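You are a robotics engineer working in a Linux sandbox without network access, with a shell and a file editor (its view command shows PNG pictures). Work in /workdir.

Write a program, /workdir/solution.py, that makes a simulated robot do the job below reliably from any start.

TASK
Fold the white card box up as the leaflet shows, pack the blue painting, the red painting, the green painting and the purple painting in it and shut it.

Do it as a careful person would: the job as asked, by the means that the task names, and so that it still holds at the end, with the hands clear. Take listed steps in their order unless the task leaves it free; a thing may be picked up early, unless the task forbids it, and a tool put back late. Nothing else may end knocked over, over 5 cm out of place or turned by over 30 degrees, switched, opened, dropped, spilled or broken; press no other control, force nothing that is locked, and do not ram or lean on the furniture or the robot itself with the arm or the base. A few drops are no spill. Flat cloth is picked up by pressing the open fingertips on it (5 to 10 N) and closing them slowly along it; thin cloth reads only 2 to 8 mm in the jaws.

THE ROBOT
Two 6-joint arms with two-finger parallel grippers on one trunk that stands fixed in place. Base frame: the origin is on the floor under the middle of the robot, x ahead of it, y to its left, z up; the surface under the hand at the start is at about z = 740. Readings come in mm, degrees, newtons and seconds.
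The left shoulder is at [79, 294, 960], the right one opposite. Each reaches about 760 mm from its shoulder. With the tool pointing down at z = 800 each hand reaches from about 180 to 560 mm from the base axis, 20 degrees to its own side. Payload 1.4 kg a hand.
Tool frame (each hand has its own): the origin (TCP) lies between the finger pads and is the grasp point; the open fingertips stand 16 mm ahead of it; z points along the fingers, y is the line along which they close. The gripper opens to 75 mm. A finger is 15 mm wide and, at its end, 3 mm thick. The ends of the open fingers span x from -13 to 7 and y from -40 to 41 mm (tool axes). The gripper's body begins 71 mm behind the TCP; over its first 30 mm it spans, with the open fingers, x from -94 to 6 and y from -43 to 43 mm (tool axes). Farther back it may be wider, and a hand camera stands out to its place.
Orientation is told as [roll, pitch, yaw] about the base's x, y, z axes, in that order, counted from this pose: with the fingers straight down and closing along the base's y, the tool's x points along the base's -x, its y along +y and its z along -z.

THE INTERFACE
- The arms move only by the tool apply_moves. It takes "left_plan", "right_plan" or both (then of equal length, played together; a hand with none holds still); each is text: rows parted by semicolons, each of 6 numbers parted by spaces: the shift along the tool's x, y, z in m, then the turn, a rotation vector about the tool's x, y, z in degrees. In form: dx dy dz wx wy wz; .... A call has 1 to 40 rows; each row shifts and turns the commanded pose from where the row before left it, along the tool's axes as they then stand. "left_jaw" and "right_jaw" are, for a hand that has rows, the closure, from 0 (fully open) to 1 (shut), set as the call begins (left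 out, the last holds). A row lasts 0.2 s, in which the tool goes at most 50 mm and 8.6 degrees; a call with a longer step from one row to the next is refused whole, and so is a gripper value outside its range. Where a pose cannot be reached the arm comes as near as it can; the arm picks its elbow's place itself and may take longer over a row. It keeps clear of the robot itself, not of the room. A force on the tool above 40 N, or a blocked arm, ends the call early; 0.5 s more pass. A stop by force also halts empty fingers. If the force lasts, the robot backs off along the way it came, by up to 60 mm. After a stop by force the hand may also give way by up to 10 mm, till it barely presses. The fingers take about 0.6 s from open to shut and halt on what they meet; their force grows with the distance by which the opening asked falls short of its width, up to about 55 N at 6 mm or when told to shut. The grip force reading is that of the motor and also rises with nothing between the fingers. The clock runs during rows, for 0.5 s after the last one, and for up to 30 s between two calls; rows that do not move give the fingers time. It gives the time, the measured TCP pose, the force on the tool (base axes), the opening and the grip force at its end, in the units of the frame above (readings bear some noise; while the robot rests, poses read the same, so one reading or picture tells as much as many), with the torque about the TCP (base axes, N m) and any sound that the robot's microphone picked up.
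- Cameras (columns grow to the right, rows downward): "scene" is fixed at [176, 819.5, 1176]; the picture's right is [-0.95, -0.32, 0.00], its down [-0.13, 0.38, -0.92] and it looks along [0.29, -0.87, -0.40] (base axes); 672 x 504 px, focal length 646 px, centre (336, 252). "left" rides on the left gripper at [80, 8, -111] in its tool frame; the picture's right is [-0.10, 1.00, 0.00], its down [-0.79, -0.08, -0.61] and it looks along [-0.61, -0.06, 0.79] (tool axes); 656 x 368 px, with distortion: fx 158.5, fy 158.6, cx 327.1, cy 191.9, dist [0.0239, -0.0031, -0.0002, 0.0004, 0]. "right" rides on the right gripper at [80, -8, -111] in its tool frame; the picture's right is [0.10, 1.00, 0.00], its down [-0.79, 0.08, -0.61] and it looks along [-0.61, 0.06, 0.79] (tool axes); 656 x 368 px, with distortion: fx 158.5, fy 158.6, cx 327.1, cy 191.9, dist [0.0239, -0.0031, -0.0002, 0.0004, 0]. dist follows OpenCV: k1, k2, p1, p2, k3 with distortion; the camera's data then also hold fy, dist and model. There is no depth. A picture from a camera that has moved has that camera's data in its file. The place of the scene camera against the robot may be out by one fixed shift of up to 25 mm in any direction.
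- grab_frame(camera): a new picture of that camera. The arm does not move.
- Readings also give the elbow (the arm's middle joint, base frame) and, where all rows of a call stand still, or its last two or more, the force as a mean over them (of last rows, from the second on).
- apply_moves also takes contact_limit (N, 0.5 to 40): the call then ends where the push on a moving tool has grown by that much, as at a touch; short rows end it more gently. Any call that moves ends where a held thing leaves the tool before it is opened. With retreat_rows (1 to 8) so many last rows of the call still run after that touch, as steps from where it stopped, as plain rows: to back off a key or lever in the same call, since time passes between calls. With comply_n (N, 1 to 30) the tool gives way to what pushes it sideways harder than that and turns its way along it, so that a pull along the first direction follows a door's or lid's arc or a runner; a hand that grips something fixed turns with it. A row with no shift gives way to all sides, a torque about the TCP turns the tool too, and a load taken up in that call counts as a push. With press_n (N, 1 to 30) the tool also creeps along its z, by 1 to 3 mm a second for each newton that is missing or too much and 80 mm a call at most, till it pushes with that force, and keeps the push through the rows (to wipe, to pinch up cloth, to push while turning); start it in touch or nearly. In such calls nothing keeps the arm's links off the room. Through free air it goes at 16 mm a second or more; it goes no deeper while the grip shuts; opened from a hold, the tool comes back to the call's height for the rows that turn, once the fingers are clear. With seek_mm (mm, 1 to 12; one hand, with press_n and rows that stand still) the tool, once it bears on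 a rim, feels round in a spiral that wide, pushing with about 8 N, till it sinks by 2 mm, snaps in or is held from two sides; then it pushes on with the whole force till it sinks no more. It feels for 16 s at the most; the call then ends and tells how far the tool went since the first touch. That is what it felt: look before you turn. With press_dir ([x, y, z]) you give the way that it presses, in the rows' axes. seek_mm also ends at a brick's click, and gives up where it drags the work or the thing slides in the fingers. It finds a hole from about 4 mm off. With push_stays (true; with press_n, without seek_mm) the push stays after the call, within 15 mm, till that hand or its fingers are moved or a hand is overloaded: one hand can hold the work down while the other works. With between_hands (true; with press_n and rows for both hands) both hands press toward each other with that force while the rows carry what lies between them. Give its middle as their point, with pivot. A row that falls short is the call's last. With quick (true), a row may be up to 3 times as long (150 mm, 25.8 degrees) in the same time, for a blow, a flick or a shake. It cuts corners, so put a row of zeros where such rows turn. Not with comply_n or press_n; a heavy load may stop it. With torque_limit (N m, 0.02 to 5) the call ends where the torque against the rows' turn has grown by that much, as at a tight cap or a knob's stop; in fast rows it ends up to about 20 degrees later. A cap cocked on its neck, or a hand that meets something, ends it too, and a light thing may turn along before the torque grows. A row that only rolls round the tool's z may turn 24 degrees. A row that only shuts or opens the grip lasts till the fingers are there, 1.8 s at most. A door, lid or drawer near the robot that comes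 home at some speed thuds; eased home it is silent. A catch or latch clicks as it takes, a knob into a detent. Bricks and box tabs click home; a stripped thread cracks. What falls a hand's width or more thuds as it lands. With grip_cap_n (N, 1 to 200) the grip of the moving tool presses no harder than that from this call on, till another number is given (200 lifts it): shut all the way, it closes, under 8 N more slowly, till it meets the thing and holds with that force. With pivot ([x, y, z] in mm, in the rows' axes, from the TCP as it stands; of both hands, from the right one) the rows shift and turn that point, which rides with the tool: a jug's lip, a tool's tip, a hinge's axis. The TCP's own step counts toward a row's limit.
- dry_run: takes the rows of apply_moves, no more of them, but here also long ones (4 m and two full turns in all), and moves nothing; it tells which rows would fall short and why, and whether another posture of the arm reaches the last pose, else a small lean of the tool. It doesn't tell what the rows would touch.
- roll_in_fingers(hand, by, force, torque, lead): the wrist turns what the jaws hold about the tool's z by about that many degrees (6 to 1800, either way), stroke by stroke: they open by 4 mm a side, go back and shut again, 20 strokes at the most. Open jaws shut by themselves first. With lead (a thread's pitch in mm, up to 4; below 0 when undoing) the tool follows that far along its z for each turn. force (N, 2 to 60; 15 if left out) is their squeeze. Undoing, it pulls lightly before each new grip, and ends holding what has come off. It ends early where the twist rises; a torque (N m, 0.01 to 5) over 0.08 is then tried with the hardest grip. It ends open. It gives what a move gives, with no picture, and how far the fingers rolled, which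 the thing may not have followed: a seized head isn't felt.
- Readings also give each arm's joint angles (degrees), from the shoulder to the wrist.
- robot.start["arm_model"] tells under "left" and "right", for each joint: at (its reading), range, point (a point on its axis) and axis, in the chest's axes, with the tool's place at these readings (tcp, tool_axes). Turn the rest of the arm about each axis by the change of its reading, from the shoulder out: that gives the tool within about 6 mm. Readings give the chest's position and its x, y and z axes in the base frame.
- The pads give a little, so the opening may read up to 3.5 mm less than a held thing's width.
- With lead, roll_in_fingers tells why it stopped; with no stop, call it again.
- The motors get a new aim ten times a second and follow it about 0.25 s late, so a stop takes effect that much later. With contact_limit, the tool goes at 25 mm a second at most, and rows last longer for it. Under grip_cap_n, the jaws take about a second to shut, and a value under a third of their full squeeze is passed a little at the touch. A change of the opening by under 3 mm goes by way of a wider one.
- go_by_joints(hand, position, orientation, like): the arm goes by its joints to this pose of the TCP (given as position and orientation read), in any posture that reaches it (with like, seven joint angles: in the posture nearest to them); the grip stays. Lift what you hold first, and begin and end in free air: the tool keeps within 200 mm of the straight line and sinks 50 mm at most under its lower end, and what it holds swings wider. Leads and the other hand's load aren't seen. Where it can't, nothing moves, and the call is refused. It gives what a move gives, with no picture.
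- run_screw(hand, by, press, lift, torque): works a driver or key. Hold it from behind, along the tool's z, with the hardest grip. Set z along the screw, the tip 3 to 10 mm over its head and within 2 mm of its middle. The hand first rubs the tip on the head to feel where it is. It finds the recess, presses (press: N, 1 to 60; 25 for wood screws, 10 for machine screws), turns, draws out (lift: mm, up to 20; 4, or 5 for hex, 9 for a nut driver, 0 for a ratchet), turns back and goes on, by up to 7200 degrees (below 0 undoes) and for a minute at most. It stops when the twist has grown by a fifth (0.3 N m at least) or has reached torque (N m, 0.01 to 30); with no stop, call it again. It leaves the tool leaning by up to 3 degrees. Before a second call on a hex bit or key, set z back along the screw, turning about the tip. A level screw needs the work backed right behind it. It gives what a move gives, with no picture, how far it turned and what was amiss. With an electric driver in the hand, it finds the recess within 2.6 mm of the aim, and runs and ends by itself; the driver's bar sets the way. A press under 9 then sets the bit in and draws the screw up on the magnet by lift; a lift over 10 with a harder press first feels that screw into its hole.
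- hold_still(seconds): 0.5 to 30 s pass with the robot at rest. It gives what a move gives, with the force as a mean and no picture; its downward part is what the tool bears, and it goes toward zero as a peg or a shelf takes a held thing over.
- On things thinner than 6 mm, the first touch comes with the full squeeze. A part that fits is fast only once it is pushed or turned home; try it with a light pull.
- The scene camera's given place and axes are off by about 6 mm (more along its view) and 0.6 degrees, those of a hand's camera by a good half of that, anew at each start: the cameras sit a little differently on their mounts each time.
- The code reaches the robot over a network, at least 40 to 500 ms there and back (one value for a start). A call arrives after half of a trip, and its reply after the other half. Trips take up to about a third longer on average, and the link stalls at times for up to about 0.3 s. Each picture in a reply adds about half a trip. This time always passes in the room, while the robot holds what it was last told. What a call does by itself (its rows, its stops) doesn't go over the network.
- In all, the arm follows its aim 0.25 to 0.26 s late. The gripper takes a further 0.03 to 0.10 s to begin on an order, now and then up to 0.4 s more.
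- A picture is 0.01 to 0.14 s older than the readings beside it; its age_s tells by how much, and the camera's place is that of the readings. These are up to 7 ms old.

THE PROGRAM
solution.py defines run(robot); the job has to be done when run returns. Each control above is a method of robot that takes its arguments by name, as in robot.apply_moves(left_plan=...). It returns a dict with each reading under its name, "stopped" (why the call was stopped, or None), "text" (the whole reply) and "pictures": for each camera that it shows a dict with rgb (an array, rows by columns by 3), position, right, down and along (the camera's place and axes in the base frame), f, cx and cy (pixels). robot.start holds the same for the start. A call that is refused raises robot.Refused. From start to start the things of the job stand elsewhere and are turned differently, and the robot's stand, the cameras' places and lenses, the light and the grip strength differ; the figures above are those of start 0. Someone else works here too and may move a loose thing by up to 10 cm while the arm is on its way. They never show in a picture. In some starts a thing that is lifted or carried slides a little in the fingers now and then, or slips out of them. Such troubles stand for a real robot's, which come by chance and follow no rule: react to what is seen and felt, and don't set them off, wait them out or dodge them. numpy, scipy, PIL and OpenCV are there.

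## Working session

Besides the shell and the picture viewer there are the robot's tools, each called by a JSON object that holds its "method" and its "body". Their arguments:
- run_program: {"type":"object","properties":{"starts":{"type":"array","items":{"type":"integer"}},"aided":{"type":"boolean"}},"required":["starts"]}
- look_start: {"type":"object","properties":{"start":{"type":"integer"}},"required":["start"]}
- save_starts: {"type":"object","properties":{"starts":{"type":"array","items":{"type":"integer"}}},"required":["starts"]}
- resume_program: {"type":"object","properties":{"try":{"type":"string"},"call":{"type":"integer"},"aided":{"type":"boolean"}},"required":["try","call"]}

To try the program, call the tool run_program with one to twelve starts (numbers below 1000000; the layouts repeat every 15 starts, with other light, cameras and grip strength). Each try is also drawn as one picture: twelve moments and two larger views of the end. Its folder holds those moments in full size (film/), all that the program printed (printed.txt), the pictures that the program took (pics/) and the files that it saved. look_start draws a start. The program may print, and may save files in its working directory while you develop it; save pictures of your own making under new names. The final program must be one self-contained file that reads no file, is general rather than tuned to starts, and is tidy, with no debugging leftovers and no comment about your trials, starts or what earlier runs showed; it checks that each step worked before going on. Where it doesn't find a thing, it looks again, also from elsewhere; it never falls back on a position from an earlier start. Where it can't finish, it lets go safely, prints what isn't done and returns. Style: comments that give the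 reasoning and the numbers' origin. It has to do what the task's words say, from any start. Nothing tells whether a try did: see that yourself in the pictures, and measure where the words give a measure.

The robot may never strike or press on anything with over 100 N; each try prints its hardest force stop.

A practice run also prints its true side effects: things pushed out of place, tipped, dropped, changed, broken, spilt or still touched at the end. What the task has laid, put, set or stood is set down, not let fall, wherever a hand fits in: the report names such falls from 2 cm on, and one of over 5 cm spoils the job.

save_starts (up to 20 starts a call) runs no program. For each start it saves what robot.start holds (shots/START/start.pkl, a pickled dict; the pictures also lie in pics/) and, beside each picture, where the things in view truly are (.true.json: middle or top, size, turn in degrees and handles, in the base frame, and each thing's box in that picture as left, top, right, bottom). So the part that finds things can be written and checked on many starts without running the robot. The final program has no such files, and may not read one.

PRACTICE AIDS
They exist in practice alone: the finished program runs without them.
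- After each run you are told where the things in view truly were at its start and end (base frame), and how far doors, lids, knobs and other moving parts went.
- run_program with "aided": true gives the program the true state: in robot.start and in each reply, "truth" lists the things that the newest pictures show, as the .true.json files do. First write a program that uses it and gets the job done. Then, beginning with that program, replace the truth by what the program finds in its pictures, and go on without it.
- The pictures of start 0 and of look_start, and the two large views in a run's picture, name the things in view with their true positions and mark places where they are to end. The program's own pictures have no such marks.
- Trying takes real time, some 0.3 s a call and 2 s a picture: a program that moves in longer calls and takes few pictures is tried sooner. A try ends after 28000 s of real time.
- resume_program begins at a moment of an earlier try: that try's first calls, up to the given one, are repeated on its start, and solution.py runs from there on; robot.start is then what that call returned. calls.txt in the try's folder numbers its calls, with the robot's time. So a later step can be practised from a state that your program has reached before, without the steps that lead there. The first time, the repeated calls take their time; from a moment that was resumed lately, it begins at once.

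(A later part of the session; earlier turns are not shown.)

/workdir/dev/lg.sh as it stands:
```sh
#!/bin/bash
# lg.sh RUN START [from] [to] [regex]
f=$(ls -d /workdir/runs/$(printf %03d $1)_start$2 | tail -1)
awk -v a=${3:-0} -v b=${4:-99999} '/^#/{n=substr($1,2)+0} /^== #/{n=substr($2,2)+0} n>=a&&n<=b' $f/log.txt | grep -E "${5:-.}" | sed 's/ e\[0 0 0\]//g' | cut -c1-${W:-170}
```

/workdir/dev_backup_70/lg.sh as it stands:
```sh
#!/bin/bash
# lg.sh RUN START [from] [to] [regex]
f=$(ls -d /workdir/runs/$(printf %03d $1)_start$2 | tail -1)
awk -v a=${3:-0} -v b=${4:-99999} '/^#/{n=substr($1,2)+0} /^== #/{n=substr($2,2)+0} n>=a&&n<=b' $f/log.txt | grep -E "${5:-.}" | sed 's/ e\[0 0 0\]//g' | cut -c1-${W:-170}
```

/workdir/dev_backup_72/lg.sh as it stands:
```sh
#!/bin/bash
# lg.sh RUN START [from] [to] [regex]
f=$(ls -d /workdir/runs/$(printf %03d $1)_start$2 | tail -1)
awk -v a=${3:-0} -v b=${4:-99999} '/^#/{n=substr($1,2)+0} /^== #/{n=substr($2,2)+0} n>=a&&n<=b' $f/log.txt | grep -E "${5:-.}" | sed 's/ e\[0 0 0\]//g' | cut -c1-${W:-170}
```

```bash
cd /workdir/dev; sed -n 291,560p p_fold.py
```

```text
        self.work(hand, s.at([edge, 0, 0], lean, -4 * Z - squeeze * X), mm=3)
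        reached = 0.0
        for a, pace in ((0.06, 3), (0.3, 7), (0.52, 8), (0.75, 8), (1, 8)):
            self.work(hand, arc(a * top, squeeze), mm=pace)
            x, _, z = s.tip() + width * X
            if np.hypot(x, z) < reach - 18:
                self.work(hand, s.at((x - width, 0, z + 15), lean), mm=10)
                break
            reached = np.degrees(np.arctan2(z, x))
        else:
            self.work(hand, [arc(0.7 * top, squeeze), arc(0.4 * top, squeeze), arc(0.35 * top, 0, 3), arc(0.35 * top, 0, 16)], mm=10)
        self.let_go()
        if reached < 22:
            raise Trouble('the card slipped off the fingertip')
        self.angles[name] = 6.0
        self.cracked.add(name)

    def fold(self, name, edge, strength, end, spots, along=0.0, firm=0.0, upright=5.0):
        """Scoops up a cracked panel, lets it spring back, and presses it over to `end` degrees, the last part harder by `firm` newtons."""
        frame, first = self.crease(name, along), self.angles[name]
        hand = self.nearer(frame)

        def ramp(a):
            """The panel's edge rides up the finger's pad. The tip stays low, so that it cannot slip over the edge."""
            pad = np.clip(a + 3, 58, 90 - upright)
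            return CARD / 2 * (Z - unit(a + 90)) + edge * unit(a) - np.interp(a, [5, 22, 55], [3, 4.5, edge - 15]) * unit(max(pad, a)), 90 - pad

        def wedge(a):
            return np.interp(a, [35, 60], [1.8, 1.1]) * strength * unit(np.interp(a, [15, 35, 84], [152, 166, 176]))

        def place(a):
            return CARD / 2 * (Z - unit(a + 90)) + np.interp(a, [100, 130], [edge - 11, edge - 9]) * unit(a), np.interp(a, [95, 140], [22, 31])

        def need(a):
            """The push grows as the crease is bent from its rest: a full push in free air would swing the soft wrist over the edge."""
            bent = np.clip((a - first) / (0.67 * first + 13), 0.1, 1)
            return (bent * strength + np.interp(a, [end - 18, end], [0, firm])) * unit(np.interp(a, [55, 180], [150, 260]))
        s = station(self.rig[hand], frame, 30, [((edge + 9, 0, 0), 32), ramp(84), place(end)])
        above = s.pose([edge + 9, 0, 50], 32) if first < 40 else s.pose(place(first)[0] + [14, 0, 40], 22)
        self.begin(hand, s.gap, [above, s.at(*ramp(84), wedge(84)), s.at(*place(90), need(90)), s.at(*place(end), need(end)), s.pose(place(0.45 * end)[0] + [10, 0, 40], 22)], spots)
        self.expect(**{name: first})
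        if first < 40:
            self.rig.move({hand: [s.at([edge + 9, 0, 20], 32), s.at([edge + 9, 0, 5], 32)]}, mm=9)
            self.rig.move({hand: s.at([edge + 9, 0, 0.5], 32, -3 * Z)}, mm=3)
            self.work(hand, s.at([edge - 3, 0, 0.5], 32, -(strength + 2) * X - 3 * Z), mm=3.5, rest=1)
            reached = self.sweep(s, ramp, wedge, 8, 86)
            if reached < 45:
                raise Trouble('the fingertip did not get under the card')
            first = 0.6 * reached - 6
            self.work(hand, [s.at(*ramp(reached - 20), 0.3 * wedge(reached)), s.at(*ramp(first))], mm=6)
        self.work(hand, s.at(place(first)[0] + 12 * X - 2 * Z, 22), mm=8)
        reached = self.sweep(s, place, need, first, end)
        if reached > 160:
            self.work(hand, s.at(*place(end), need(end)), rest=1)
        self.angles[name] = 0.6 * reached - 7
        back = [s.at(*place(a), 0.5 * need(a) * max(0, 1 - k / 3)) for k, a in enumerate(np.arange(reached - 18, 0.45 * reached, -18))]
        p = place(0.45 * reached)[0]
        self.work(hand, back + [s.at(p, 22), s.at(p + 40 * Z + 10 * X, 22)], mm=7)
        self.let_go()

    def tuck(self, name, end=164.0):
        """Grips an ear and turns it about its crease until it nearly meets its side wall."""
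        side, (_, y), axis = PANELS[name][:3]
        frame = self.crease(side)
        hand, r = self.nearer(frame), 44 if name in EARS else 41
        way = np.sign(y * frame[:3, 1] @ self.B[:3, 1])
        s = Station(self.rig[hand], frame, 0, way < 0, 15)
        flat, wall = s.pose(np.array([2.0, way * (abs(y) + r), 23]), 4), self.B @ frames({side: 86})[side]

        def turned(e):
            return wall @ about(axis, e, [0, y, CARD / 2]) @ inv(wall) @ flat
        first = self.angles[name]
        spots = self.spots(frame, [-125, -150], -way * np.array([0, 35])) + self.spots(frame, [-125, -150, -170], -way * np.array([-140, 105, 140]))
        self.begin(hand, 30, [shifted(turned(first), 45 * Z)] + [turned(e) for e in np.linspace(first, end, 9)] + [turned(92) @ tf(None, -50 * Z)], spots, 15)
        self.expect(**{name: 0.6 * end - 13})
        self.rig.move({hand: turned(first)}, mm=9)
        self.rig.move({hand: turned(first)}, {hand: 0}, rest=3, grip_cap_n=25)
        self.rig.move({hand: [turned(e) for e in np.linspace(first, end, 12)[1:]]}, mm=8, deg=7.5, rest=2)
        self.rig.move({hand: [turned(e) for e in np.linspace(end, 92, 6)[1:]]}, mm=8, deg=7.5)
        self.drop_wall(hand, turned(92))
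        self.let_go()

    def take_wall(self, s, moves=(), spots=None):
        """Grips the wall at a station, with the other hand holding one of the spots if any are given; returns the hand's pose."""
        hand, G = s.arm.hand, s.pose(np.array([2 + s.gap / 2, 0, 18]), 4)
        if spots:
            self.begin(hand, s.gap, [shifted(G, 50 * Z)] + [M @ G for M in moves], spots)
        else:
            self.approach({hand: shifted(G, 50 * Z), other(hand): PARK[other(hand)]}, {hand: s.gap})
        self.rig.move({hand: G}, mm=8)
        self.rig.move({hand: G}, {hand: 0}, rest=4, grip_cap_n=20)
        return G

    def handle(self, moves, hands=HANDS, sides=SIDES, along=0.0):
        """The station at a side wall from which an arm best follows these moves of the box, clear of a raised lid, and its joints' room."""
        def room(s):
            G = s.pose(np.array([2 + s.gap / 2, 0, 18]), 4)
            spare = min(s.arm.room(T) for T in [shifted(G, 50 * Z)] + [M @ G for M in moves] + [shifted(moves[-1] @ G, 50 * Z)])
            return min(spare, hand_room(G, 0, cover) - 8, hand_room(shifted(G, 50 * Z), s.gap, cover) - 8)
        cover = self.standing(names=COVER)
        options = [Station(self.rig[hand], self.crease(side, along), 36, flip, pitch) for hand in hands for side in sides for flip in (False, True) for pitch in (0, 12, 24)]
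        s = max(options, key=lambda s: min(room(s), 25) - 0.4 * s.pitch)
        return s, room(s)

    def drop_wall(self, hand, G):
        self.rig.move({hand: G}, {hand: 30}, rest=1, grip_cap_n=200)
        self.rig.move({hand: G @ tf(None, -50 * Z)}, mm=12)

    def drawn_in(self, B):
        """This place of the box, drawn back until the card is clear of the leaflet's stand and the racks at the bench's far side."""
        far = max(ap(T, rim)[:, 0].max() for T, rim in zip(placed(B, self.angles), RIMS))
        return slid(B, (min(0, 682 - far), 0, 0))

    def carry(self, target):
        """Slides the box toward the target by a side wall; only half of a wide turn if no arm reaches all the way."""
        moves = [np.eye(4)] + [self.drawn_in(blend(self.B, target, k / 6)) @ inv(self.B) for k in range(1, 7)]
        s, room = self.handle(moves, along=-25.0 * (self.angles['back'] > 15))
        if room < 5 and abs(wrap(yaw_of(target) - yaw_of(self.B))) > 30:
            return self.carry(self.drawn_in(blend(self.B, target, 0.5)))
        G, arm = self.take_wall(s), s.arm
        path = [shifted(M @ G, 6 * Z) for M in moves]
        self.rig.move({arm.hand: path}, mm=10, deg=3.5)
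        self.B, aim = target, path[-1]
        for _ in range(3):
            if gone(arm.pose, path[-1], 100) < 8:
                break
            aim = slid(aim, np.clip(0.8 * np.r_[(path[-1] - arm.pose)[:2, 3], wrap(yaw_of(path[-1]) - yaw_of(arm.pose))], -8, 8))
            self.rig.move({arm.hand: aim})
        self.B = level_pose(arm.pose, inv(target) @ path[-1])
        self.drop_wall(arm.hand, shifted(aim, -5 * Z))

    def drag(self, target):
        """Slides the flat blank to the target under a fingertip of each hand."""
        M, spot, poses = target @ inv(self.B), np.array([-12, 0, CARD]), {}
        for frame in map(self.crease, SIDES):
            hand = self.nearer(frame)
            poses[hand] = station(self.rig[hand], frame, 0, [(spot, 12), (spot + 50 * Z, 12)]).pose(spot, 12)
        self.approach({hand: shifted(T, 55 * Z) for hand, T in poses.items()}, dict.fromkeys(HANDS, 0))
        self.rig.move({hand: [shifted(T, 20 * Z), shifted(T, 4 * Z)] for hand, T in poses.items()}, mm=9)
        self.rig.move({hand: (T, -6 * Z) for hand, T in poses.items()}, mm=3)
        ways = {hand: (M @ T - T)[:3, 3] for hand, T in poses.items()}
        self.rig.move({hand: (M @ T, 2 * ways[hand] / (np.linalg.norm(ways[hand]) + 5) - 6 * Z) for hand, T in poses.items()}, mm=7, rest=1)
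        self.B = target
        self.rig.move({hand: [M @ T, shifted(M @ T, 60 * Z)] for hand, T in poses.items()}, mm=10)

    def heave(self, name, spots, hand, side, along, top=34.0):
        """Holds a panel flat at one of the spots and turns the tray up about that panel's crease, by a side wall."""
        frame = self.crease(name)
        moves = [frame @ about(Y, a, CARD / 2 * Z) @ inv(frame) for a in (0, top / 2, top)]
        G = self.take_wall(self.handle(moves, [hand], [side], along)[0], moves, spots)
        lever = np.linalg.norm(ap(inv(frame), G[:3, 3])[[0, 2]])

        def turned(a):
            M = frame @ about(Y, a, CARD / 2 * Z) @ inv(frame)
            return M @ G, (M[:3, 2] * (260 / lever + 0.4) + M[:3, :3] @ frame[:3, 0]) * min(a / 15, 1)
        self.work(hand, [turned(a * top) for a in (0.33, 0.67, 1)], mm=8, deg=3, rest=1)
        self.work(hand, [turned(a * top) for a in (0.67, 0.4)] + [(turned(0.3 * top)[0], np.zeros(3))], mm=8, deg=3)
        self.let_go()
        self.rig.move({hand: G}, mm=6, deg=3)
        self.drop_wall(hand, G)
        self.angles[name] = 0.4 * top - 7
        self.cracked.add(name)

    def front_station(self):
        frame = self.crease('front')
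        hand = self.nearer(frame)
        s = station(self.rig[hand], frame, 30, [((100, 0, 0), 15), ((0, 0, 80), 5), ((45, 0, 15), -15)])
        s.frame = shifted(frame, 8 * s.pose(np.zeros(3))[:3, 0] * [1, 1, 0])
        return s, hand

    def hold_for_front(self, s, path):
        self.begin(s.arm.hand, s.gap, path, [(x, y) for x in (-40, 0, 40) for y in (35, 50)])

    def crease_roll(self):
        """Lifts the front upright, grips its end and swings it back down, so that the wall's top creases bend; then presses them flat."""
        (s, hand), edge = self.front_station(), 91.3
        self.hold_for_front(s, [s.pose([edge + 10, 0, 50], 15), s.pose([0, 0, 80], 8), s.pose([15, 0, 58], 0), s.pose([34, 0, 3], -25, -1), s.pose([-20, 0, 50], 20, -1), s.pose([0, 0, 5], 0)])
        self.expect(front=14, top=44)
        self.rig.move({hand: [s.at([edge + 10, 0, 20], 15), s.at([edge + 10, 0, 2], 15)]}, mm=8)
        for part in ((6,), (18, 30), (42, 54), (66, 78)):
            self.work(hand, [s.at(edge * unit(a) - [2.5, 0, min(10, 4 + a / 2)], np.interp(a, [50, 90], [15, 8]), min(a / 18, 1) * 2.6 * unit(a + 90) - np.interp(a, [30, 70], [3.5, 0]) * unit(a)) for a in part], mm=6, rest=1)
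        s.gap = 16

        def bent(front, lean, force):
            return s.at(1.5 * Z + 34 * unit(front) + 1.5 * unit(front + 90), lean, force * unit(0.7 * front - 90), -1)
        self.work(hand, s.at([-8, 0, 60], 4, -3 * X, -1), s.gap, mm=6)
        self.work(hand, s.at([-6, 0, 35], 0, -2 * X, -1), mm=6)
        s.gap = 20
        self.work(hand, [bent(*p) for p in ((72, -6, 1.5), (60, -12, 4), (45, -16, 8), (30, -20, 11), (15, -24, 13), (0, -25, 15))], s.gap, mm=4, rest=1)
        s.gap = 40
        self.work(hand, [bent(10, -5, 5), bent(25, 5, 0), s.at([25, 0, 50], 15, finger=-1), s.at([35, 0, 85], 20, finger=-1)], s.gap, mm=7)

    def roll_front(self):
        """Sweeps the inner wall over with the inner fingertip, the outer finger following to back the front wall, and pinches the two."""
        s, hand = self.front_station()

        def touch(front, bend, r=26.0):
            return 1.5 * Z + 43.2 * unit(front) + 6.5 * unit(front + min(bend - 8, 90)) + r * unit(front + bend) + np.interp(bend, [60, 120], [4.5, 1.5]) * unit(front + bend - 90)

        def prop(front):
            return CARD / 2 * (Z + unit(front - 90)) + 36 * unit(front)
        front, bend = self.angles['front'], self.bend
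        sharp = bend > 60
        s.gap, first = (72, (prop(front) + 16 * X, 52, 1)) if sharp else (40, (touch(front, bend) + 18 * X, 20, -1))
        path = [shifted(s.pose(*first), 45 * Z), s.pose(*first), s.pose(prop(88), 22), s.pose([-20, 0, 5], 0, -1)]
        if self.held:
            self.rig.move({hand: path[0]}, {hand: s.gap})
        else:
            self.hold_for_front(s, path)
        self.rig.move({hand: path[1]}, mm=9)
        self.rig.heard = ''
        self.expect(front=51, inner=bend - 47)
        self.angles['top'] = 47
        if sharp:
            for front, s.gap, lean, force in ((62, 72, 50, 1.5), (78, 66, 45, 3.5), (89, 50, 36, 4.5)):
                self.work(hand, s.at(prop(front), lean, -force * X), s.gap, mm=4, rest=1)
        else:
            for front, least, r, lean, force, way in ((45, 52, 20, 20, 2, 185), (68, 54, 17, 20, 3.6, 200), (88, 56, 18, 22, 5, 212), (90, 69, 24, 24, 6, 226)):
                self.work(hand, s.at(touch(front, max(bend, least), r), lean, force * unit(way), -1), mm=4, rest=1)
        s.gap = 40
        self.work(hand, s.at(touch(90, 85, 28), 22, 7 * unit(243), -1), s.gap, mm=4, rest=1)
        for least, lean, force in ((103, 16, 8), (107, 14, 11), (112, 12, 15), (112, 12, 20)):
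            self.work(hand, s.at(touch(90, least, 29), lean, force * unit(least + 152), -1), mm=4, rest=1)
            if s.tip(-1)[2] < 42:
                break
        self.bend = np.interp(s.tip(-1)[2], [20, 45], [72, 52])
        self.pinch_front(s, hand, 3 if s.tip(-1)[2] < 32 else force - 5)

    def pinch_front(self, s, hand, press):
        s.gap = 32
        self.work(hand, [s.at([1.5, 0, z], lean, -press * Z - 2.5 * X) for z, lean in ((31, 6), (25, 0))], s.gap, mm=4, rest=1)
        if s.tip(-1)[2] > 41.5:
            raise Trouble('the inner wall does not go down')
        s.gap, self.bend = 15, 90
        self.work(hand, s.at([1.5, 0, 22], 0, -8 * Z - 2 * X), 0, mm=4, rest=3)
        if s.arm.width < 5:
            raise Trouble('the inner wall slipped out of the fingers')
        self.seat_front(s, hand)

    def reseat_front(self):
        s, hand = self.front_station()
        self.hold_for_front(s, [s.pose([5, 0, 80], 0), s.pose([1.5, 0, 5], 0)])
        self.expect(front=self.angles['front'], inner=self.angles['inner'])
        self.rig.heard = ''
        self.work(hand, [s.at([5, 0, z], 0) for z in (55, 35)], mm=7)
        self.seat_front(s, hand)

    def seat_front(self, s, hand):
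        """Squeezes the two walls at their foot, slides the lightly shut fingers down them until the tabs click, and presses these home."""
        s.gap = 29
        self.work(hand, [s.at([1.5, 0, z], 0, -press * Z - X) for z, press in ((20, 7), (5, 5))], s.gap, mm=4, rest=1)
        s.gap = 9.5
        self.work(hand, s.at([1.5, 0, 6], 0, -X), 0, mm=4, rest=3)
        for height, squeeze in ((16, 9), (19, 8), (22, 8), (25, 7), (25, 6)):
            self.work(hand, s.at([1.5, 0, height], 0, 5 * Z), 0, mm=3, rest=2, grip_cap_n=squeeze)
            self.work(hand, s.at([1.5, 0, 3], 0, -18 * Z), 0, mm=3, rest=2, grip_cap_n=18)
            if 'click' in self.rig.heard:
                break
        wall, s.gap = s.tip(0)[0], 22
        self.work(hand, [s.at([wall, 0, z], 0, finger=0) for z in (6, 60)], s.gap, mm=9, grip_cap_n=200)
        s.gap = 4
        self.work(hand, [s.at([wall - 2, 0, z], 0, -press * Z, 0) for z, press in ((56, 0), (48, 1), (46, 26))], s.gap, mm=3, rest=1)
        self.work(hand, [s.at([wall - 2, 0, z], 0, finger=0) for z in (46, 75)], mm=8)
        self.let_go()
        self.clicked = 'click' in self.rig.heard
        if self.clicked:
            self.unsure = []
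            self.angles.update(top=82, inner=98)
            self.expect(front=89.5)
```

```bash
cd /workdir/dev; cat p_lid.py p_job.py
```

```text
    def raise_back(self, end=88.0):
        """Lifts the lid, drives the shut fingers along the bench under the back wall's top and pushes it up."""
        frame = self.crease('back')
        hand = self.nearer(frame)
        s = station(self.rig[hand], frame, 0, [((215, 0, 6), 52), (on_lid(10, 40, 100), 52), ((40, 0, 3), 50), (behind(end), 50)])
        self.begin(hand, 0, [s.pose([215, 0, 56], 52), s.pose(on_lid(10, 40, 100), 52), s.pose(behind(end), 50)], [(0, 0), (0, -10), (0, -20)], coming=[{'back': a, 'lid': 30} for a in np.linspace(40, end, 7)])
        self.expect(back=38, lid=17)
        self.rig.move({hand: s.pose([215, 0, 8], 52)}, mm=8)
        self.work(hand, s.at([180, 0, 7], 52, -1.5 * X), mm=5)
        self.work(hand, [s.at(on_lid(wall, lid, r), 52, force * unit(wall + lid + 90)) for wall, lid, r, force in ((2, 12, 128, 1), (6, 30, 118, 1.2), (9, 50, 100, 1.4), (10, 62, 80, 1.8), (10, 63, 45, 2.5), (10, 60, 25, 2.5))], mm=7)
        self.work(hand, [s.at([58, 0, 12], 50, -X), s.at([56, 0, 2], 50, -X - Z)], mm=6, rest=1)
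        self.work(hand, s.at([42, 0, 2], 50, -4 * X - 2 * Z), mm=3, rest=1)
        self.push_back(s, end)

    def push_back(self, s, end):
        hand = s.arm.hand
        self.sweep(s, lambda a: (behind(a), 50), lambda a: np.interp(a, [14, 50], [4, 5.5]) * unit(max(140, a + 90)), 5, end)
        self.work(hand, [s.at(behind(65), 50, 2 * unit(155)), s.at(behind(45), 50), s.at([70, 0, 25], 52), s.at([130, 0, 45], 52), s.at([150, 0, 90], 45)], mm=7)
        self.let_go()

    def shut(self):
        """One hand props the front wall while the other brings the back wall and the lid over; then the first tucks the flap in."""
        back, front = self.crease('back'), self.crease('front')
        rear = self.nearer(back)
        fore, wall, lid = other(rear), self.angles['back'], self.angles['lid']
        first = on_lid(wall, lid, 47)
        k = station(self.rig[rear], back, 57, [((200, 0, 110), 52, -1), (first, 52, -1), (on_lid(90, 84, 42), 40, -1), (on_lid(90, 90, 42), 30, -1)])
        f = station(self.rig[fore], front, 0, [((30, 0, 80), 45), ((4, 0, 28), 45), ((20, 0, 31), 8)])
        self.approach({rear: k.pose([200, 0, 110], 52, -1), fore: f.pose([30, 0, 80], 45)}, {rear: k.gap - 2, fore: 0})
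        self.expect(back=wall, lid=lid)
        self.rig.move({rear: [k.pose(first + 70 * X, 52, -1), k.pose(first + 12 * X, 52, -1)], fore: [f.pose([15, 0, 25], 45), f.pose([6, 0, 22], 45)]}, mm=9)
        for b, a, r, force, lean in ((0.7 * wall + 27, lid + 6, 47, 0.8, 52), (0.35 * wall + 58, lid + 13, 46, 1.6, 50), (90, lid / 2 + 32, 45, 2.7, 46), (90, 58, 44, 3.7, 44), (90, 73, 43, 4.6, 42), (90, 84, 42, 6, 40)):
            push = force * unit(max(180, b + a + 80))
            self.rig.move({rear: k.at(on_lid(b, a, r), lean, push, -1), fore: f.at([3.5, 0, 22], 45, push[0] * X)}, mm=5, rest=1)
            if k.tip(-1)[2] > on_lid(b, a, r)[2] + 18:
                raise Trouble('the lid does not come down')
        self.rig.move({rear: k.at(on_lid(90, 84, 42), 40, -7 * Z, -1), fore: f.at([10, 0, 22], 45)}, mm=4)
        self.rig.move({fore: [f.at([45, 0, 25], 40), f.at([36, 0, 29], 8)]}, mm=9)
        self.tuck_flap(k, f)
        self.angles.update(back=88, lid=94, flap=85)

    def tuck_flap(self, k, f):
        rear, fore = k.arm.hand, f.arm.hand
        prop = k.tip()
        for x, z, lean, force, lift, press in ((22, 30, 8, 0, 0, 7), (17, 30, 8, 1.5, 0, 6), (13, 38, 8, 2.5, 3, 4), (7, 48, 9, 3, 6, 3), (-2, 50, 12, 3.5, 8, 2.5), (-10, 50, 15, 4, 9, 2.5), (-12, 50, 16, 4.5, 9, 2.5)):
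            slid = k.tip()[0] - 1.5
            self.rig.move({fore: f.at([x - slid, 0, z], lean, -force * X), rear: k.at(prop, 40 + lift, -press * Z - 0.6 * force * X)}, mm=4, rest=1)
        for lift, press in ((5, 7), (1, 10), (-2, 12)):
            slid = k.tip()[0] - 1.5
            self.rig.move({fore: f.at([-9 - slid, 0, 50], 17, -4 * X + Z), rear: k.at(prop, 40 + lift, -press * Z - 2.5 * X)}, mm=4, deg=3, rest=1)
        self.rig.move({fore: [f.at([8, 0, 56], 17), f.at([50, 0, 80], 17)], rear: k.at(prop, 38, -12 * Z)}, mm=6)
        self.rig.move({rear: k.at(prop, 36, -13 * Z)}, mm=4, rest=1)
        self.rig.move({rear: [k.at(prop + 3 * X, 40), k.at([20, 0, 60], 40), k.at([60, 0, 120], 30)]}, mm=8)

    def grasp(self, P, target):
        """The hand and its poses for taking a painting from P and leaving it at the target, leaning no more than the reach asks."""
        def best_way_round(hand, T, pitch, roll):
            ways = [T @ tool([0, 0, 3 + 6 * unit(abs(pitch))[2] + 25 * unit(abs(roll))[2]], flip, pitch, roll) for flip in (0, 180)]
            return [(min(self.rig[hand].room(shifted(G, h * Z)) for h in (0, 50)), G) for G in ways]

        def option(hand, pitch, roll):
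            (a, G), (b, end) = (max(best_way_round(hand, T, pitch, roll), key=lambda way: way[0]) for T in (P, target))
            clear = min(hand_room(shifted(T, h * Z), 62, cover) for T in (G, end) for h in (0, 50))
            return min(a, b, 6) + 0.3 * min(clear, 18) - 0.08 * abs(pitch) - 0.5 * abs(roll), hand, G, end
        hand, cover = 'left' if P[1, 3] + target[1, 3] > 0 else 'right', self.standing(names=COVER)
        return max((option(hand, p, r) for p in range(-30, 41, 5) for r in range(-12, 13, 4)), key=lambda o: o[0])[1:]

    def sight(self, hand, colour, P, within):
        """Looks for a painting near P; it counts as lost unless it is seen."""
        quality, seen = find_painting(self.rig.look(hand), colour, P[2, 3], P[:2, 3], (within, within))
        if quality < 0.28:
            raise Trouble('the %s painting is not where it was' % colour)
        self.paintings[colour] = seen if abs(wrap(yaw_of(seen) - yaw_of(P))) < 90 else slid(seen, (0, 0, 180))
        return self.paintings[colour]

    def shift_painting(self, colour, target):
        """Takes a painting to the target. Lest it slip, it flies low, and rises only to pass over the tray's wall."""
        P = self.seek(colour)
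        del self.paintings[colour]
        hand, G, end = self.grasp(P, target)
        arm, boxed = self.rig[hand], P[2, 3] > TABLE + 1
        self.travel({hand: shifted(G, 55 * Z), other(hand): PARK[other(hand)]}, {hand: 62 if boxed else 72})
        seen = self.sight(hand, colour, P, 150)
        if gone(P, seen, 40) > 20:
            raise Moved
        G = seen @ inv(P) @ G
        self.rig.move({hand: shifted(G, 20 * Z)}, mm=10)
        self.rig.settle(hand, within=1.5)
        self.rig.move({hand: G}, mm=6)
        del self.paintings[colour]
        (low, high), (beside, above) = ([shifted(T, Z * (height + TABLE - Q[2, 3])) for height in (27, 53)] for T, Q in ((G, P), (end, target)))
        x, x_from = (ap(inv(self.B), Q[:3, 3])[0] for Q in (target, P))
        out = self.B[:3, 0] * (150 * np.sign(x_from) - x)
        way = [high, above] if boxed else [low, beside] if target[2, 3] < TABLE + 1 else [low, shifted(beside, out), shifted(above, out), above]
        try:
            self.rig.move({hand: G}, {hand: 0}, rest=4, grip_cap_n=25)
            for k, T in enumerate(way + [None]):
                if abs(arm.width - 47) > 5:
                    raise Trouble('the %s painting is not in the fingers' % colour)
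                self.set_down(hand, end) if T is None else self.rig.fly({hand: T}) if k == 1 else self.rig.move({hand: T})
        except Trouble:
            if abs(arm.width - 47) < 5:
                self.rig.fly({hand: way[0]}, over=high[2, 3])
                self.set_down(hand, G)
            raise
        self.sight(hand, colour, target, 70)

    def set_down(self, hand, G):
        self.rig.move({hand: [shifted(G, 4 * Z), (G, -2 * Z)]}, mm=6)
        self.rig.move({hand: G}, {hand: 60}, rest=1, grip_cap_n=200)
        self.rig.move({hand: shifted(G, 55 * Z)}, mm=12)


# ---------------------------------------------------------------- the job

STACKS = {'blue': (-33, 3), 'red': (33, 3), 'green': (-33, 19), 'purple': (33, 19)}


class Job(Folder):
    """The steps in the leaflet's order. Each takes the next piece of its work in hand, and returns True when none is left."""

    def there(self, x, y, yaw, mm=14, deg=6):
        """Whether the box is at this place; if not, it is taken there."""
        target = flat_pose(x, y, yaw)
        ease = np.interp(self.tries[x, y, yaw], [1, 4], [1, 2.2])
        if gone(self.B, target, 0) < mm * ease and abs(wrap(yaw_of(self.B) - yaw)) < deg * ease:
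            return True
        self.tries[x, y, yaw] += 1
        (self.carry if max(self.angles[name] for name in SIDES) > 60 else self.drag)(target)
        return False

    def short(self, name, good, enough):
        """Whether a crease wants more work. After two goes at it, less will do."""
        return self.angles[name] < (good if self.tries[name] < 2 else enough)

    def find_box(self):
        if self.B is not None:
            return True
        self.calibrate()

    def make_room(self):
        for colour in STACKS:
            self.seek(colour)
        for colour, P in sorted(self.paintings.items(), key=lambda item: -abs(item[1][1, 3])):
            if np.abs(ap(P, CORNERS)[:, 1]).min() < 330:
                return self.shift_painting(colour, self.free_spot(colour))
        return True

    def free_spot(self, colour):
        """A place at the side of the bench, clear of the blank and with room for the fingers between the other paintings."""
        P = self.paintings[colour]
        others = np.array([Q[:3, 3] for name, Q in self.paintings.items() if name != colour])
        card = np.vstack([ap(T, rim) for T, rim in zip(placed(self.B, self.angles), RIMS)])

        def merit(spot):
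            room = min(cdist([spot], others).min() - 105, cdist([spot], card).min() - 75, 0)
            return 10 * room - 0.3 * abs(spot[0] - 375) - 0.2 * np.linalg.norm(spot - P[:3, 3])
        return tf(None, max((np.array([x, 375 * np.sign(P[1, 3]), TABLE]) for x in range(365, 586, 10)), key=merit))

    def raise_pair(self, names, edge, width, along, strength, end, low):
        """The next move in raising two opposite panels: both are cracked before either is folded, if they can be."""
        for name, opposite in (names, names[::-1]):
            if not self.gapes(name) and self.angles[opposite] < 15:
                return self.crack(name, opposite, edge, width, along)
        name = low[0]
        self.fold(name, edge, strength, end, self.spots(self.crease(name, along), np.array([-36, -42, -48]) - width / 2, [0]), along, 10)
        self.unsure += [(panel,) for panel in names if panel != name and self.angles[panel] > 15]

    def raise_sides(self):
        low = [name for name in SIDES if self.short(name, 81, 74)]
        if not low:
            return True
        if any(map(self.gapes, SIDES)) or self.there(400, 0, 90 * np.sign(yaw_of(self.B)), 70, 22):
            self.raise_pair(SIDES, 43.1, 183, 0, 4.0, 154 + 2 * min(self.tries[low[0]], 1), low)
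            for side, *ears in zip(SIDES, EARS, HEELS):
                if side == low[0] and self.angles[side] > 60:
                    self.angles.update(dict.fromkeys(ears, -15.0))
                    self.unsure += [(ear,) for ear in ears]

    def turn_ears(self):
        for ear, heel, place in (('earR', 'heelR', (432, 55, -138)), ('earL', 'heelL', (432, -55, -42))):
            for name, end, good, enough in ((ear, 164, 78, 70), (heel, 175, 87, 83)):
                if self.short(name, good, enough):
                    return self.there(*place) and self.tuck(name, end)
        return True

    def lock_front(self):
        if self.angles['front'] > 82 and (self.clicked or self.tries['reseat'] > 2):
            self.angles.update(front=89.5, top=82, inner=98, sideR=89, sideL=89, earR=89.6, earL=89.6)
            self.hidden = ('front', 'top', 'inner', *SIDES, *EARS)
            return True
        if self.clicked:
            self.clicked, self.angles['top'] = False, 47
            self.expect(front=51, inner=50)
        elif self.angles['front'] > 82:
            if self.there(385, -50, 5, 25, 10):
                self.tries['reseat'] += 1
                self.reseat_front()
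        elif not self.gapes('front') and self.angles['top'] < 25:
            if self.there(412, 85, -52):
                self.heave('front', [(30, -86), (45, -86)], 'left', 'sideL', 20)
        elif self.held or self.there(385, -50, 5):
            self.roll_front() if self.angles['top'] > 25 else self.crease_roll()

    def raise_wings(self):
        low = [name for name in WINGS if self.short(name, 86, 80)]
        if not low:
            return True
        if self.there(310, 0, -90, 20):
            self.raise_pair(WINGS, 35.2, 174, 189, 4.4, 174, low)

    def raise_flap(self):
        if not self.short('flap', 38, 30):
            return True
        if not self.there(430, -180, 18, 20, 8):
            return
        if self.gapes('flap'):
            return self.fold('flap', 35.7, 3.6, 100, [(x, 160) for x in (-30, 0, 30)], upright=22)
        self.heave('flap', [(x, 254) for x in (-30, 0, 30)], 'right', 'sideL', 20, 42)

    def crease_back(self):
        if not self.short('back', 28, 20):
            return True
        if self.there(430, -180, 18, 25, 10):
            self.raise_back()

    def pack(self):
        for colour, (x, z) in STACKS.items():
            if colour not in self.packed:
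                if self.there(420, 0, -90, 25, 10):
                    target = self.B @ tf(rot(Z, 90), [x, 2, z])
                    self.shift_painting(colour, target)
                    if gone(self.paintings[colour], target, 35) < 20:
                        self.packed.append(colour)
                return
        return True

    def close(self):
        if self.angles['back'] > 78 and self.angles['back'] + self.angles['lid'] > 174:
            return True
        if self.angles['flap'] > 75:
            self.expect(back=self.angles['back'], lid=self.angles['lid'])
            self.expect(flap=52)
        elif self.there(400, -40, 0, 18):
            self.shut()

    def finish(self, step, goes):
        """Repeats a step until it has nothing left to do, looking at the box after each go."""
        troubled = False
        for _ in range(goes):
            try:
                if troubled:
                    self.recover()
                    troubled = False
                if (step in (self.find_box, self.pack, self.close) or self.make_room()) and step():
                    return
                if step != self.make_room:
                    self.look()
            except Moved:
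                pass
            except Trouble as trouble:
                print('Trying again, as %s.' % trouble)
                troubled = True
        raise Trouble('it did not work in %d goes' % goes)

    def recover(self):
        self.back_off()
        if self.B is not None:
            self.look()
            self.notice(set(HUES) - set(self.packed))


def run(robot):
    job = Job(robot)
    steps = [('find the box', job.find_box, 4), ('move the paintings aside', job.make_room, 14), ('fold the side walls up', job.raise_sides, 18),
             ('turn the ears in', job.turn_ears, 22), ('roll the front wall over', job.lock_front, 20), ('fold the wings up', job.raise_wings, 18),
             ('fold the flap up', job.raise_flap, 12), ('crease the back wall', job.crease_back, 8), ('pack the paintings', job.pack, 18),
             ('shut the box', job.close, 10)]
    for k, (_, step, goes) in enumerate(steps):
        try:
            job.finish(step, goes)
        except (Trouble, Moved, robot.Refused) as trouble:
            print('Not done: %s (%s).' % ('; '.join(what for what, _, _ in steps[k:]), trouble))
            break
    else:
        print('The box is folded, packed and shut.')
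    job.travel(PARK, dict.fromkeys(HANDS, 75))
```

```bash
cd /workdir/dev; cat p_dev.py | head -150; W=200 ./lg.sh 72 20 85 130
```

```text
import pickle, os, re, time, glob, traceback
np.set_printoptions(precision=1, suppress=True, linewidth=250)
LOG = open('log.txt', 'w')
DEV = {'truth': {}, 'calls': 0, 'tag': '', 'job': None, 'fresh': [], 'last': {}, 't': 0}
def say(*a):
    print(re.sub(r'\[ +', '[', re.sub(r' +', ' ', ' '.join(str(round(x, 2) if isinstance(x, float) else x) for x in a))), file=LOG, flush=True)
_print = print
def print(*a, **k):
    if 'file' in k: return _print(*a, **k)
    say('!!', *a); _print(*a)
class Spy:
    def __init__(s, robot):
        s.r = robot; s.start = robot.start; s.Refused = robot.Refused; s.keep(robot.start)
    def keep(s, r):
        for t in r.get('truth', []) or []: DEV['truth'][t['name'].replace('white card box ', '')] = t
        DEV['fresh'] = [t['name'].replace('white card box ', '') for t in r.get('truth', []) or []]
        if 'left_position' in r: DEV['last'] = r; DEV['t'] = r['time_s']
    def __getattr__(s, k):
        def f(**kw):
            r = getattr(s.r, k)(**kw); DEV['calls'] += 1; s.keep(r)
            if k == 'grab_frame': DEV['pic'] = r['pictures'][kw['camera']]
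            return r
        return f
TRUE_NAME = {'front wall': 'front', 'wall top': 'top', 'inner wall': 'inner', 'back wall': 'back', 'lid': 'lid', 'lid flap': 'flap'}
for _s, _t in (('left', 'L'), ('right', 'R')):
    TRUE_NAME.update({_s + ' side': 'side' + _t, _s + ' front ear': 'ear' + _t, _s + ' back ear': 'heel' + _t, _s + ' lid wing': 'wing' + _t})
def true_angles():
    return {TRUE_NAME[k]: t['now'] for k, t in DEV['truth'].items() if 'now' in t and k in TRUE_NAME}
def true_box():
    b = DEV['truth']['white card box']; return tf(rot(Z, b['yaw']), [*b['centre'][:2], TABLE])
def truth_line():
    if 'white card box' not in DEV['truth']: return ''
    seen, out = DEV.setdefault('shown', {}), []
    for k, v in true_angles().items():
        if abs(seen.get(k, 0) - v) >= 0.9: seen[k] = v; out.append('%s=%.0f' % (k, v))
    for k, b in DEV['truth'].items():
        if k == 'white card box' or 'painting' in k:
            v = np.r_[b['centre'], b['yaw'], b['tilt']]
            if np.abs(v - seen.get(k, 0)).max() > (1.9 if k[0] == 'w' else 4): seen[k] = v; out.append('%s(%.0f %.0f %.0f y%.0f t%.0f)' % (k.split()[-1 if k[0] == 'w' else 0], *v))
    return ' '.join(out)
def wrap_method(cls, name):
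    def deco(f):
        old = getattr(cls, name); setattr(cls, name, lambda self, *a, **k: f(old, self, *a, **k))
    return deco
r0 = lambda v: np.round(v).astype(int)
def clearance(rig, qs):
    cmd = {h: q + rig[h].effort(q, p) / STIFFNESS for h, (q, p) in qs.items()}; qs = {h: v[0] for h, v in qs.items()}
    cam = min(ap(forward(h, qs[h])[0], [(105, 0, -108), (-94, 43, -71), (-94, -43, -71)])[:, 2].min() for h in HANDS) - TABLE
    return min(apart(qs), apart(cmd)), cam, min(trunk_room(h, Q[h]) for h in HANDS for Q in (qs, cmd)), min((np.minimum(Q[h] - LIMITS[:, 0], LIMITS[:, 1] - Q[h])).min() for h in HANDS for Q in (qs, cmd)), min(Q[h][2] - 28.8 for h in HANDS for Q in (qs, cmd))
@wrap_method(Rig, 'play')
def _(old, rig, plans, jaws=None, **o):
    job = DEV['job']
    if DEV.get('mock'):
        n = max(len(p) for p in plans.values())
        g = np.min([clearance(rig, {h: plans[h][min(i, len(plans[h]) - 1)] if h in plans else (rig[h].aim, rig[h].push) for h in HANDS}) for i in list(range(0, n, 2)) + [n - 1]], 0)
        M = DEV.setdefault('min', {}); M[DEV['tag']] = np.minimum(g, M.get(DEV['tag'], 999))
        if g[0] < 12 or g[3] < 2 or g[2] < 10: say('   CLOSE', g, DEV['tag'], [f.name + ':%d' % f.lineno for f in traceback.extract_stack()[-6:-2]])
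    try: return old(rig, plans, jaws, **o)
    finally:
        Bi = inv(job.B if job.B is not None else np.eye(4)); R = Bi[:3, :3]
        say('#%d' % DEV['calls'], DEV['tag'], *['%s%s e%s F%s w%.0f' % (h[0], r0(ap(Bi, rig[h].pose[:3, 3])), r0(R @ (rig[h].pose[:3, 3] - rig[h].goal[:3, 3])), r0(R @ rig[h].force), rig[h].width) for h in plans if not (job.held and job.held[0] == h and len(plans) > 1)], truth_line())
        extra = [l for l in DEV['last']['text'].split('\n') if l and not l.startswith(('stops so far', 'time_s', 'left_', 'right_', 'left joints', 'right joints', 'chest'))]
        if extra: say('   TEXT #%d' % DEV['calls'], str(extra)[:260])
@wrap_method(Rig, 'look')
def _(old, rig, hand):
    view, job = old(rig, hand), DEV['job']
    if not DEV.get('mock'):
        pic = {k: v for k, v in DEV['pic'].items() if k != 'rgb'}; pic['png'] = cv2.imencode('.png', np.asarray(DEV['pic']['rgb']))[1]
        pickle.dump(dict(pic=pic, cam=hand, pose=view.pose, tint=view.tint, tag=DEV['tag'], truth=dict(DEV['truth']), ang=true_angles(), B=job.B, est=dict(job.angles), unsure=list(job.unsure), hidden=job.hidden,
                         links=rig[hand].links, tips={h: rig[h].pose for h in HANDS}, widths={h: rig[h].width for h in HANDS}), open('snap_%03d.pkl' % DEV['calls'], 'wb'))
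        line = truth_line()
        if line: say('#%d pic' % DEV['calls'], line)
    return view
_track, _solve, _find_painting = track, solve_arms, find_painting
def track(views, B, angles, unsure=(), fixed=()):
    t = time.process_time(); fit = _track(views, B, angles, unsure, fixed); T = true_angles()
    err = '' if 'white card box' not in DEV['truth'] else 'err %s %.1f' % (fit.B[:2, 3] - true_box()[:2, 3], wrap(yaw_of(fit.B) - yaw_of(true_box())))
    say('#%d LOOK %d %.2f d%.1f %.1fs move %.1f' % (DEV['calls'], fit.found, fit.share, fit.doubt, time.process_time() - t, gone(B, fit.B, 150)), err,
        *['%s%s=%.0f(%s)' % (n, '' if fit.shows(n, angles[n]) else '?', fit.angles[n], '%.0f' % T[n] if n in T else '') for n in CREASES if any(n in g for g in unsure) or (n in T and abs(T[n] - fit.angles[n]) > 6) or (not T and abs(fit.angles[n] - angles[n]) > 3)])
    return fit
def solve_arms(rig, B, sightings):
    B, misses = _solve(rig, B, sightings)
    if len(sightings) > 12: say('CAL', len(sightings), misses, B[:2, 3], yaw_of(B))
    return B, misses
def find_painting(view, colour, *a):
    q, P = _find_painting(view, colour, *a); t = DEV['truth'].get(colour + ' painting')
    if q > 0.3 or a: say('#%d PAINT %s %.2f' % (DEV['calls'], colour, q), '' if P is None else '%s %.0f' % (r0(P[:3, 3]), yaw_of(P)), '' if t is None or P is None else 'err %s %.0f' % (P[:2, 3] - t['centre'][:2], wrap(2 * (yaw_of(P) - t['yaw'])) / 2))
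    return q, P
@wrap_method(Folder, 'stance')
def _(old, job, hand, poses, busy, force, coming):
    T = old(job, hand, poses, busy, force, coming); L = inv(job.B) @ T
    say('   hold', hand, r0(L[:3, 3]), 'axis', np.round(10 * L[:3, 2]), 'x', np.round(10 * L[:3, 0]), 'walls %.0f hardest %.0f room %.0f' % (hand_room(T, 0, job.standing(coming)), job.rig[hand].hardest(T), job.rig[hand].room(T)))
    return T
def save_state():
    os.makedirs('st', exist_ok=True); job = DEV['job']
    pickle.dump(dict(arms={h: job.rig[h].__dict__ for h in HANDS}, truth=DEV['truth'], step=DEV.get('step'), job={k: v for k, v in job.__dict__.items() if k != 'rig'}), open('st/%d.pkl' % DEV['calls'], 'wb'))
for _n in 'calibrate crack fold tuck carry drag heave crease_roll roll_front reseat_front raise_back shut shift_painting recover'.split():
    @wrap_method(Job, _n)
    def _(old, job, *a, _n=_n, **k):
        if _n != 'recover' and not DEV.get('depth'): save_state()
        DEV['tag'] = _n + (':' + a[0] if a and isinstance(a[0], str) else '') + (':%d,%d,%d' % (*a[0][:2, 3], yaw_of(a[0])) if _n in ('carry', 'drag') else '')
        say('== #%d t%.0f cpu%.0f' % (DEV['calls'], DEV['t'], time.process_time()), DEV['tag']); DEV['tag'] = DEV['tag'][:12] if not DEV.get('mock') else DEV['tag']; DEV['depth'] = DEV.get('depth', 0) + 1
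        seen = DEV.setdefault('seen', collections.Counter()); seen[DEV.get('step'), DEV['tag']] += 1; DEV['count'] = DEV.get('count', 0) + 1
        if not DEV.get('mock') and DEV['depth'] == 1 and (seen[DEV.get('step'), DEV['tag']] > DEV.get('most', 4) + 4 * (_n in ('recover', 'shift_painting')) or DEV['count'] > DEV.get('skills', 999)): say('HALT'); raise Halt
        try: return old(job, *a, **k)
        except Moved: say('   MOVED'); raise
        finally: DEV['depth'] -= 1
@wrap_method(Job, '__init__')
def _(old, job, robot):
    DEV['job'] = job
    if not DEV.get('resume'): return old(job, robot)
    q = {h: inverse(h, read_pose(robot.start, h))[0] for h in HANDS}
    states = [(f, pickle.load(open(f, 'rb'))) for r in DEV['resume'] for f in glob.glob('/workdir/runs/%03d_*/st/*.pkl' % r)]
    f, d = min(states, key=lambda s: sum(np.abs(s[1]['arms'][h]['q'] - q[h]).sum() for h in HANDS))
    say('RESUME', f, sum(np.abs(d['arms'][h]['q'] - q[h]).sum() for h in HANDS))
    Rig.__init__ = lambda *a: None; old(job, robot)
    rig = job.rig = Rig.__new__(Rig); rig.robot = robot; rig.heard = ''; rig.arms = {}
    for h in HANDS: rig.arms[h] = Arm.__new__(Arm); rig.arms[h].__dict__.update(d['arms'][h])
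    job.__dict__.update(d['job']); DEV['truth'] = {**d['truth'], **DEV['truth']}; DEV['calls'] = int(os.path.basename(f)[:-4]); DEV['skip'] = d['step']
class Halt(Exception): pass
START = int(re.findall(r'\d+', os.getcwd())[-1])
for _n in ('pinch_front', 'seat_front'):
    @wrap_method(Job, _n)
    def _(old, job, *a, _n=_n):
        if START in DEV.get(_n, ()): DEV[_n] = (); raise Trouble('INJECTED')
        return old(job, *a)
@wrap_method(Job, 'finish')
def _(old, job, step, goes):
    if DEV.get('skip') not in (None, step.__name__): return
    DEV['skip'], DEV['step'] = None, step.__name__
    old(job, step, goes); say('== DONE', step.__name__, '#%d' % DEV['calls'])
    if DEV.get('until') == step.__name__: raise Halt
_run = run
def run(robot):
    try: _run(Spy(robot))
    except Halt: pass
    except Exception: say(traceback.format_exc()); raise
    say('END t%.0f cpu%.0f' % (DEV['t'], time.process_time()), {k: round(v) for k, v in true_angles().items()})
#85 shift_painti r[-143 288 3] e[1 2 -1] F[0 1 1] w46 
#86 shift_painti r[-142 286 32] e[1 0 2] F[0 0 -3] w46 red(274 -139 777 y142 t0)
#87 shift_painti r[-425 143 32] e[2 0 1] F[2 3 0] w46 red(495 -366 779 y-179 t1)
#88 shift_painti r[-429 144 1] e[0 0 -2] F[1 0 4] w46 red(493 -370 748 y-180 t0)
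#89 shift_painti r[-430 145 4] e[-1 0 1] F[0 2 -1] w60 
#90 shift_painti r[-429 146 57] e[-1 1 -2] F[0 1 -1] w60 
#91 PAINT red 0.74 [487 -374 740] 2 err [-6. -4.] 2
== DONE make_room #91
== #91 t168 cpu11 drag:400,0,90
#92 drag:400,0,9 l[79 -1 59] e[-2 0 1] F[0 1 1] w0 r[-82 -3 57] e[1 4 -3] F[0 -1 1] w0 
#94 LOOK 350 0.95 d0.8 0.1s move 0.3 err [-4.8 -5. ] -0.9
#95 drag:400,0,9 l[78 0 6] e[-1 -1 -1] F[1 0 0] w0 r[-80 -4 9] e[0 2 0] F[0 0 1] w0 
#96 drag:400,0,9 l[80 -1 3] e[0 -1 0] F[-1 -1 9] w0 r[-80 -3 3] e[-1 3 -1] F[0 -3 7] w0 
#97 drag:400,0,9 l[33 83 3] e[2 -8 1] F[1 -4 4] w0 r[-126 130 5] e[-4 -4 1] F[1 -3 5] w0 box(424 12 741 y92 t0)
#98 drag:400,0,9 l[82 -2 61] e[4 -3 -2] F[0 0 0] w0 r[-81 -8 64] e[-1 -2 0] F[0 0 -1] w0 
#100 LOOK 362 0.97 d0.8 0.1s move 22.4 err [-6.2 -5.3] -0.2
== #100 t186 cpu11 crack:sideR
 hold left [109 0 4] axis [-1. -0. -10.] x [-7. 7. 1.] walls 50 hardest 38 room 48
#101 crack:sideR r[-121 -1 54] e[0 -1 1] F[0 -1 0] w46 l[109 -1 66] e[0 -1 2] F[0 0 2] w0 
#103 LOOK 371 0.97 d0.8 0.1s move 1.1 err [-5.2 -5.5] -0.2
#104 crack:sideR l[109 1 7] e[0 0 1] F[1 -1 2] w0 
#105 crack:sideR l[109 1 4] e[0 1 0] F[0 1 18] w0 
#106 crack:sideR r[-122 2 7] e[-1 1 -1] F[0 0 0] w46 
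#107 crack:sideR r[-123 2 3] e[-2 1 0] F[0 -2 6] w45 
#108 crack:sideR r[-116 3 3] e[-2 3 0] F[-5 2 5] w46 
#109 crack:sideR r[-110 3 4] e[2 1 1] F[-8 1 2] w46 
#110 crack:sideR r[-110 3 10] e[2 2 -1] F[-8 0 -2] w46 sideR=1 box(423 11 744 y92 t1)
#111 crack:sideR r[-107 3 39] e[1 1 -3] F[-8 -1 1] w46 wingR=1 back=2 sideR=8 sideL=2 box(423 12 755 y92 t9)
#112 crack:sideR r[-101 2 66] e[1 1 -4] F[-7 1 0] w46 wingR=4 back=3 sideR=14 sideL=6 box(423 15 765 y92 t15)
#113 crack:sideR r[-50 -5 102] e[41 -6 4] F[0 0 -1] w46 wingR=1 back=0 sideR=-0 sideL=-0 box(423 11 742 y92 t0)
#114 crack:sideR r[-49 0 117] e[0 -1 2] F[-2 2 0] w46 
#115 crack:sideR l[109 1 21] e[0 0 -2] F[-1 -1 -2] w0 
#116 crack:sideR l[109 1 73] e[0 0 -1] F[0 0 -1] w0 
!! Trying again, as the card slipped off the fingertip.
== #116 t215 cpu12 recover
#117 recover l[109 0 73] e[-1 -1 0] F[0 0 -1] w14 r[-49 0 120] e[0 -1 3] F[-1 1 0] w60 
#118 recover l[109 1 85] F[0 0 -1] w14 r[-49 1 129] e[-1 0 0] F[-1 3 -1] w60 
#119 recover l[111 1 119] e[-1 0 -1] F[-1 1 -2] w14 
#120 recover r[-49 0 130] e[-1 0 1] F[0 0 -2] w60 
#122 LOOK 375 0.97 d0.9 0.1s move 1.1 err [-4.4 -5.3] -0.1
#124 PAINT blue 0.40 [492 380 740] 2 err [4. 0.] 2
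#124 PAINT red 0.63 [486 -375 740] 2 err [-7. -5.] 2
#124 PAINT green 0.76 [372 375 740] 0 err [-2. -3.] -1
#124 PAINT green 0.78 [370 373 740] 0 err [-4. -5.] -1
== #124 t220 cpu13 crack:sideR
 hold left [109 0 4] axis [-1. -0. -10.] x [-7. 7. 1.] walls 50 hardest 38 room 48
#125 crack:sideR r[-120 1 54] e[1 1 0] F[0 2 1] w46 l[109 -1 64] e[-1 -1 0] F[0 0 1] w0 
#127 LOOK 371 0.98 d0.8 0.1s move 1.3 err [-5.3 -5.4] -0.2
#128 crack:sideR l[107 1 6] e[-2 1 0] F[0 2 0] w0 
#129 crack:sideR l[108 1 4] e[-1 1 0] F[0 0 21] w0 
#130 crack:sideR r[-122 3 7] e[-1 4 -2] F[0 -2 0] w46 
```

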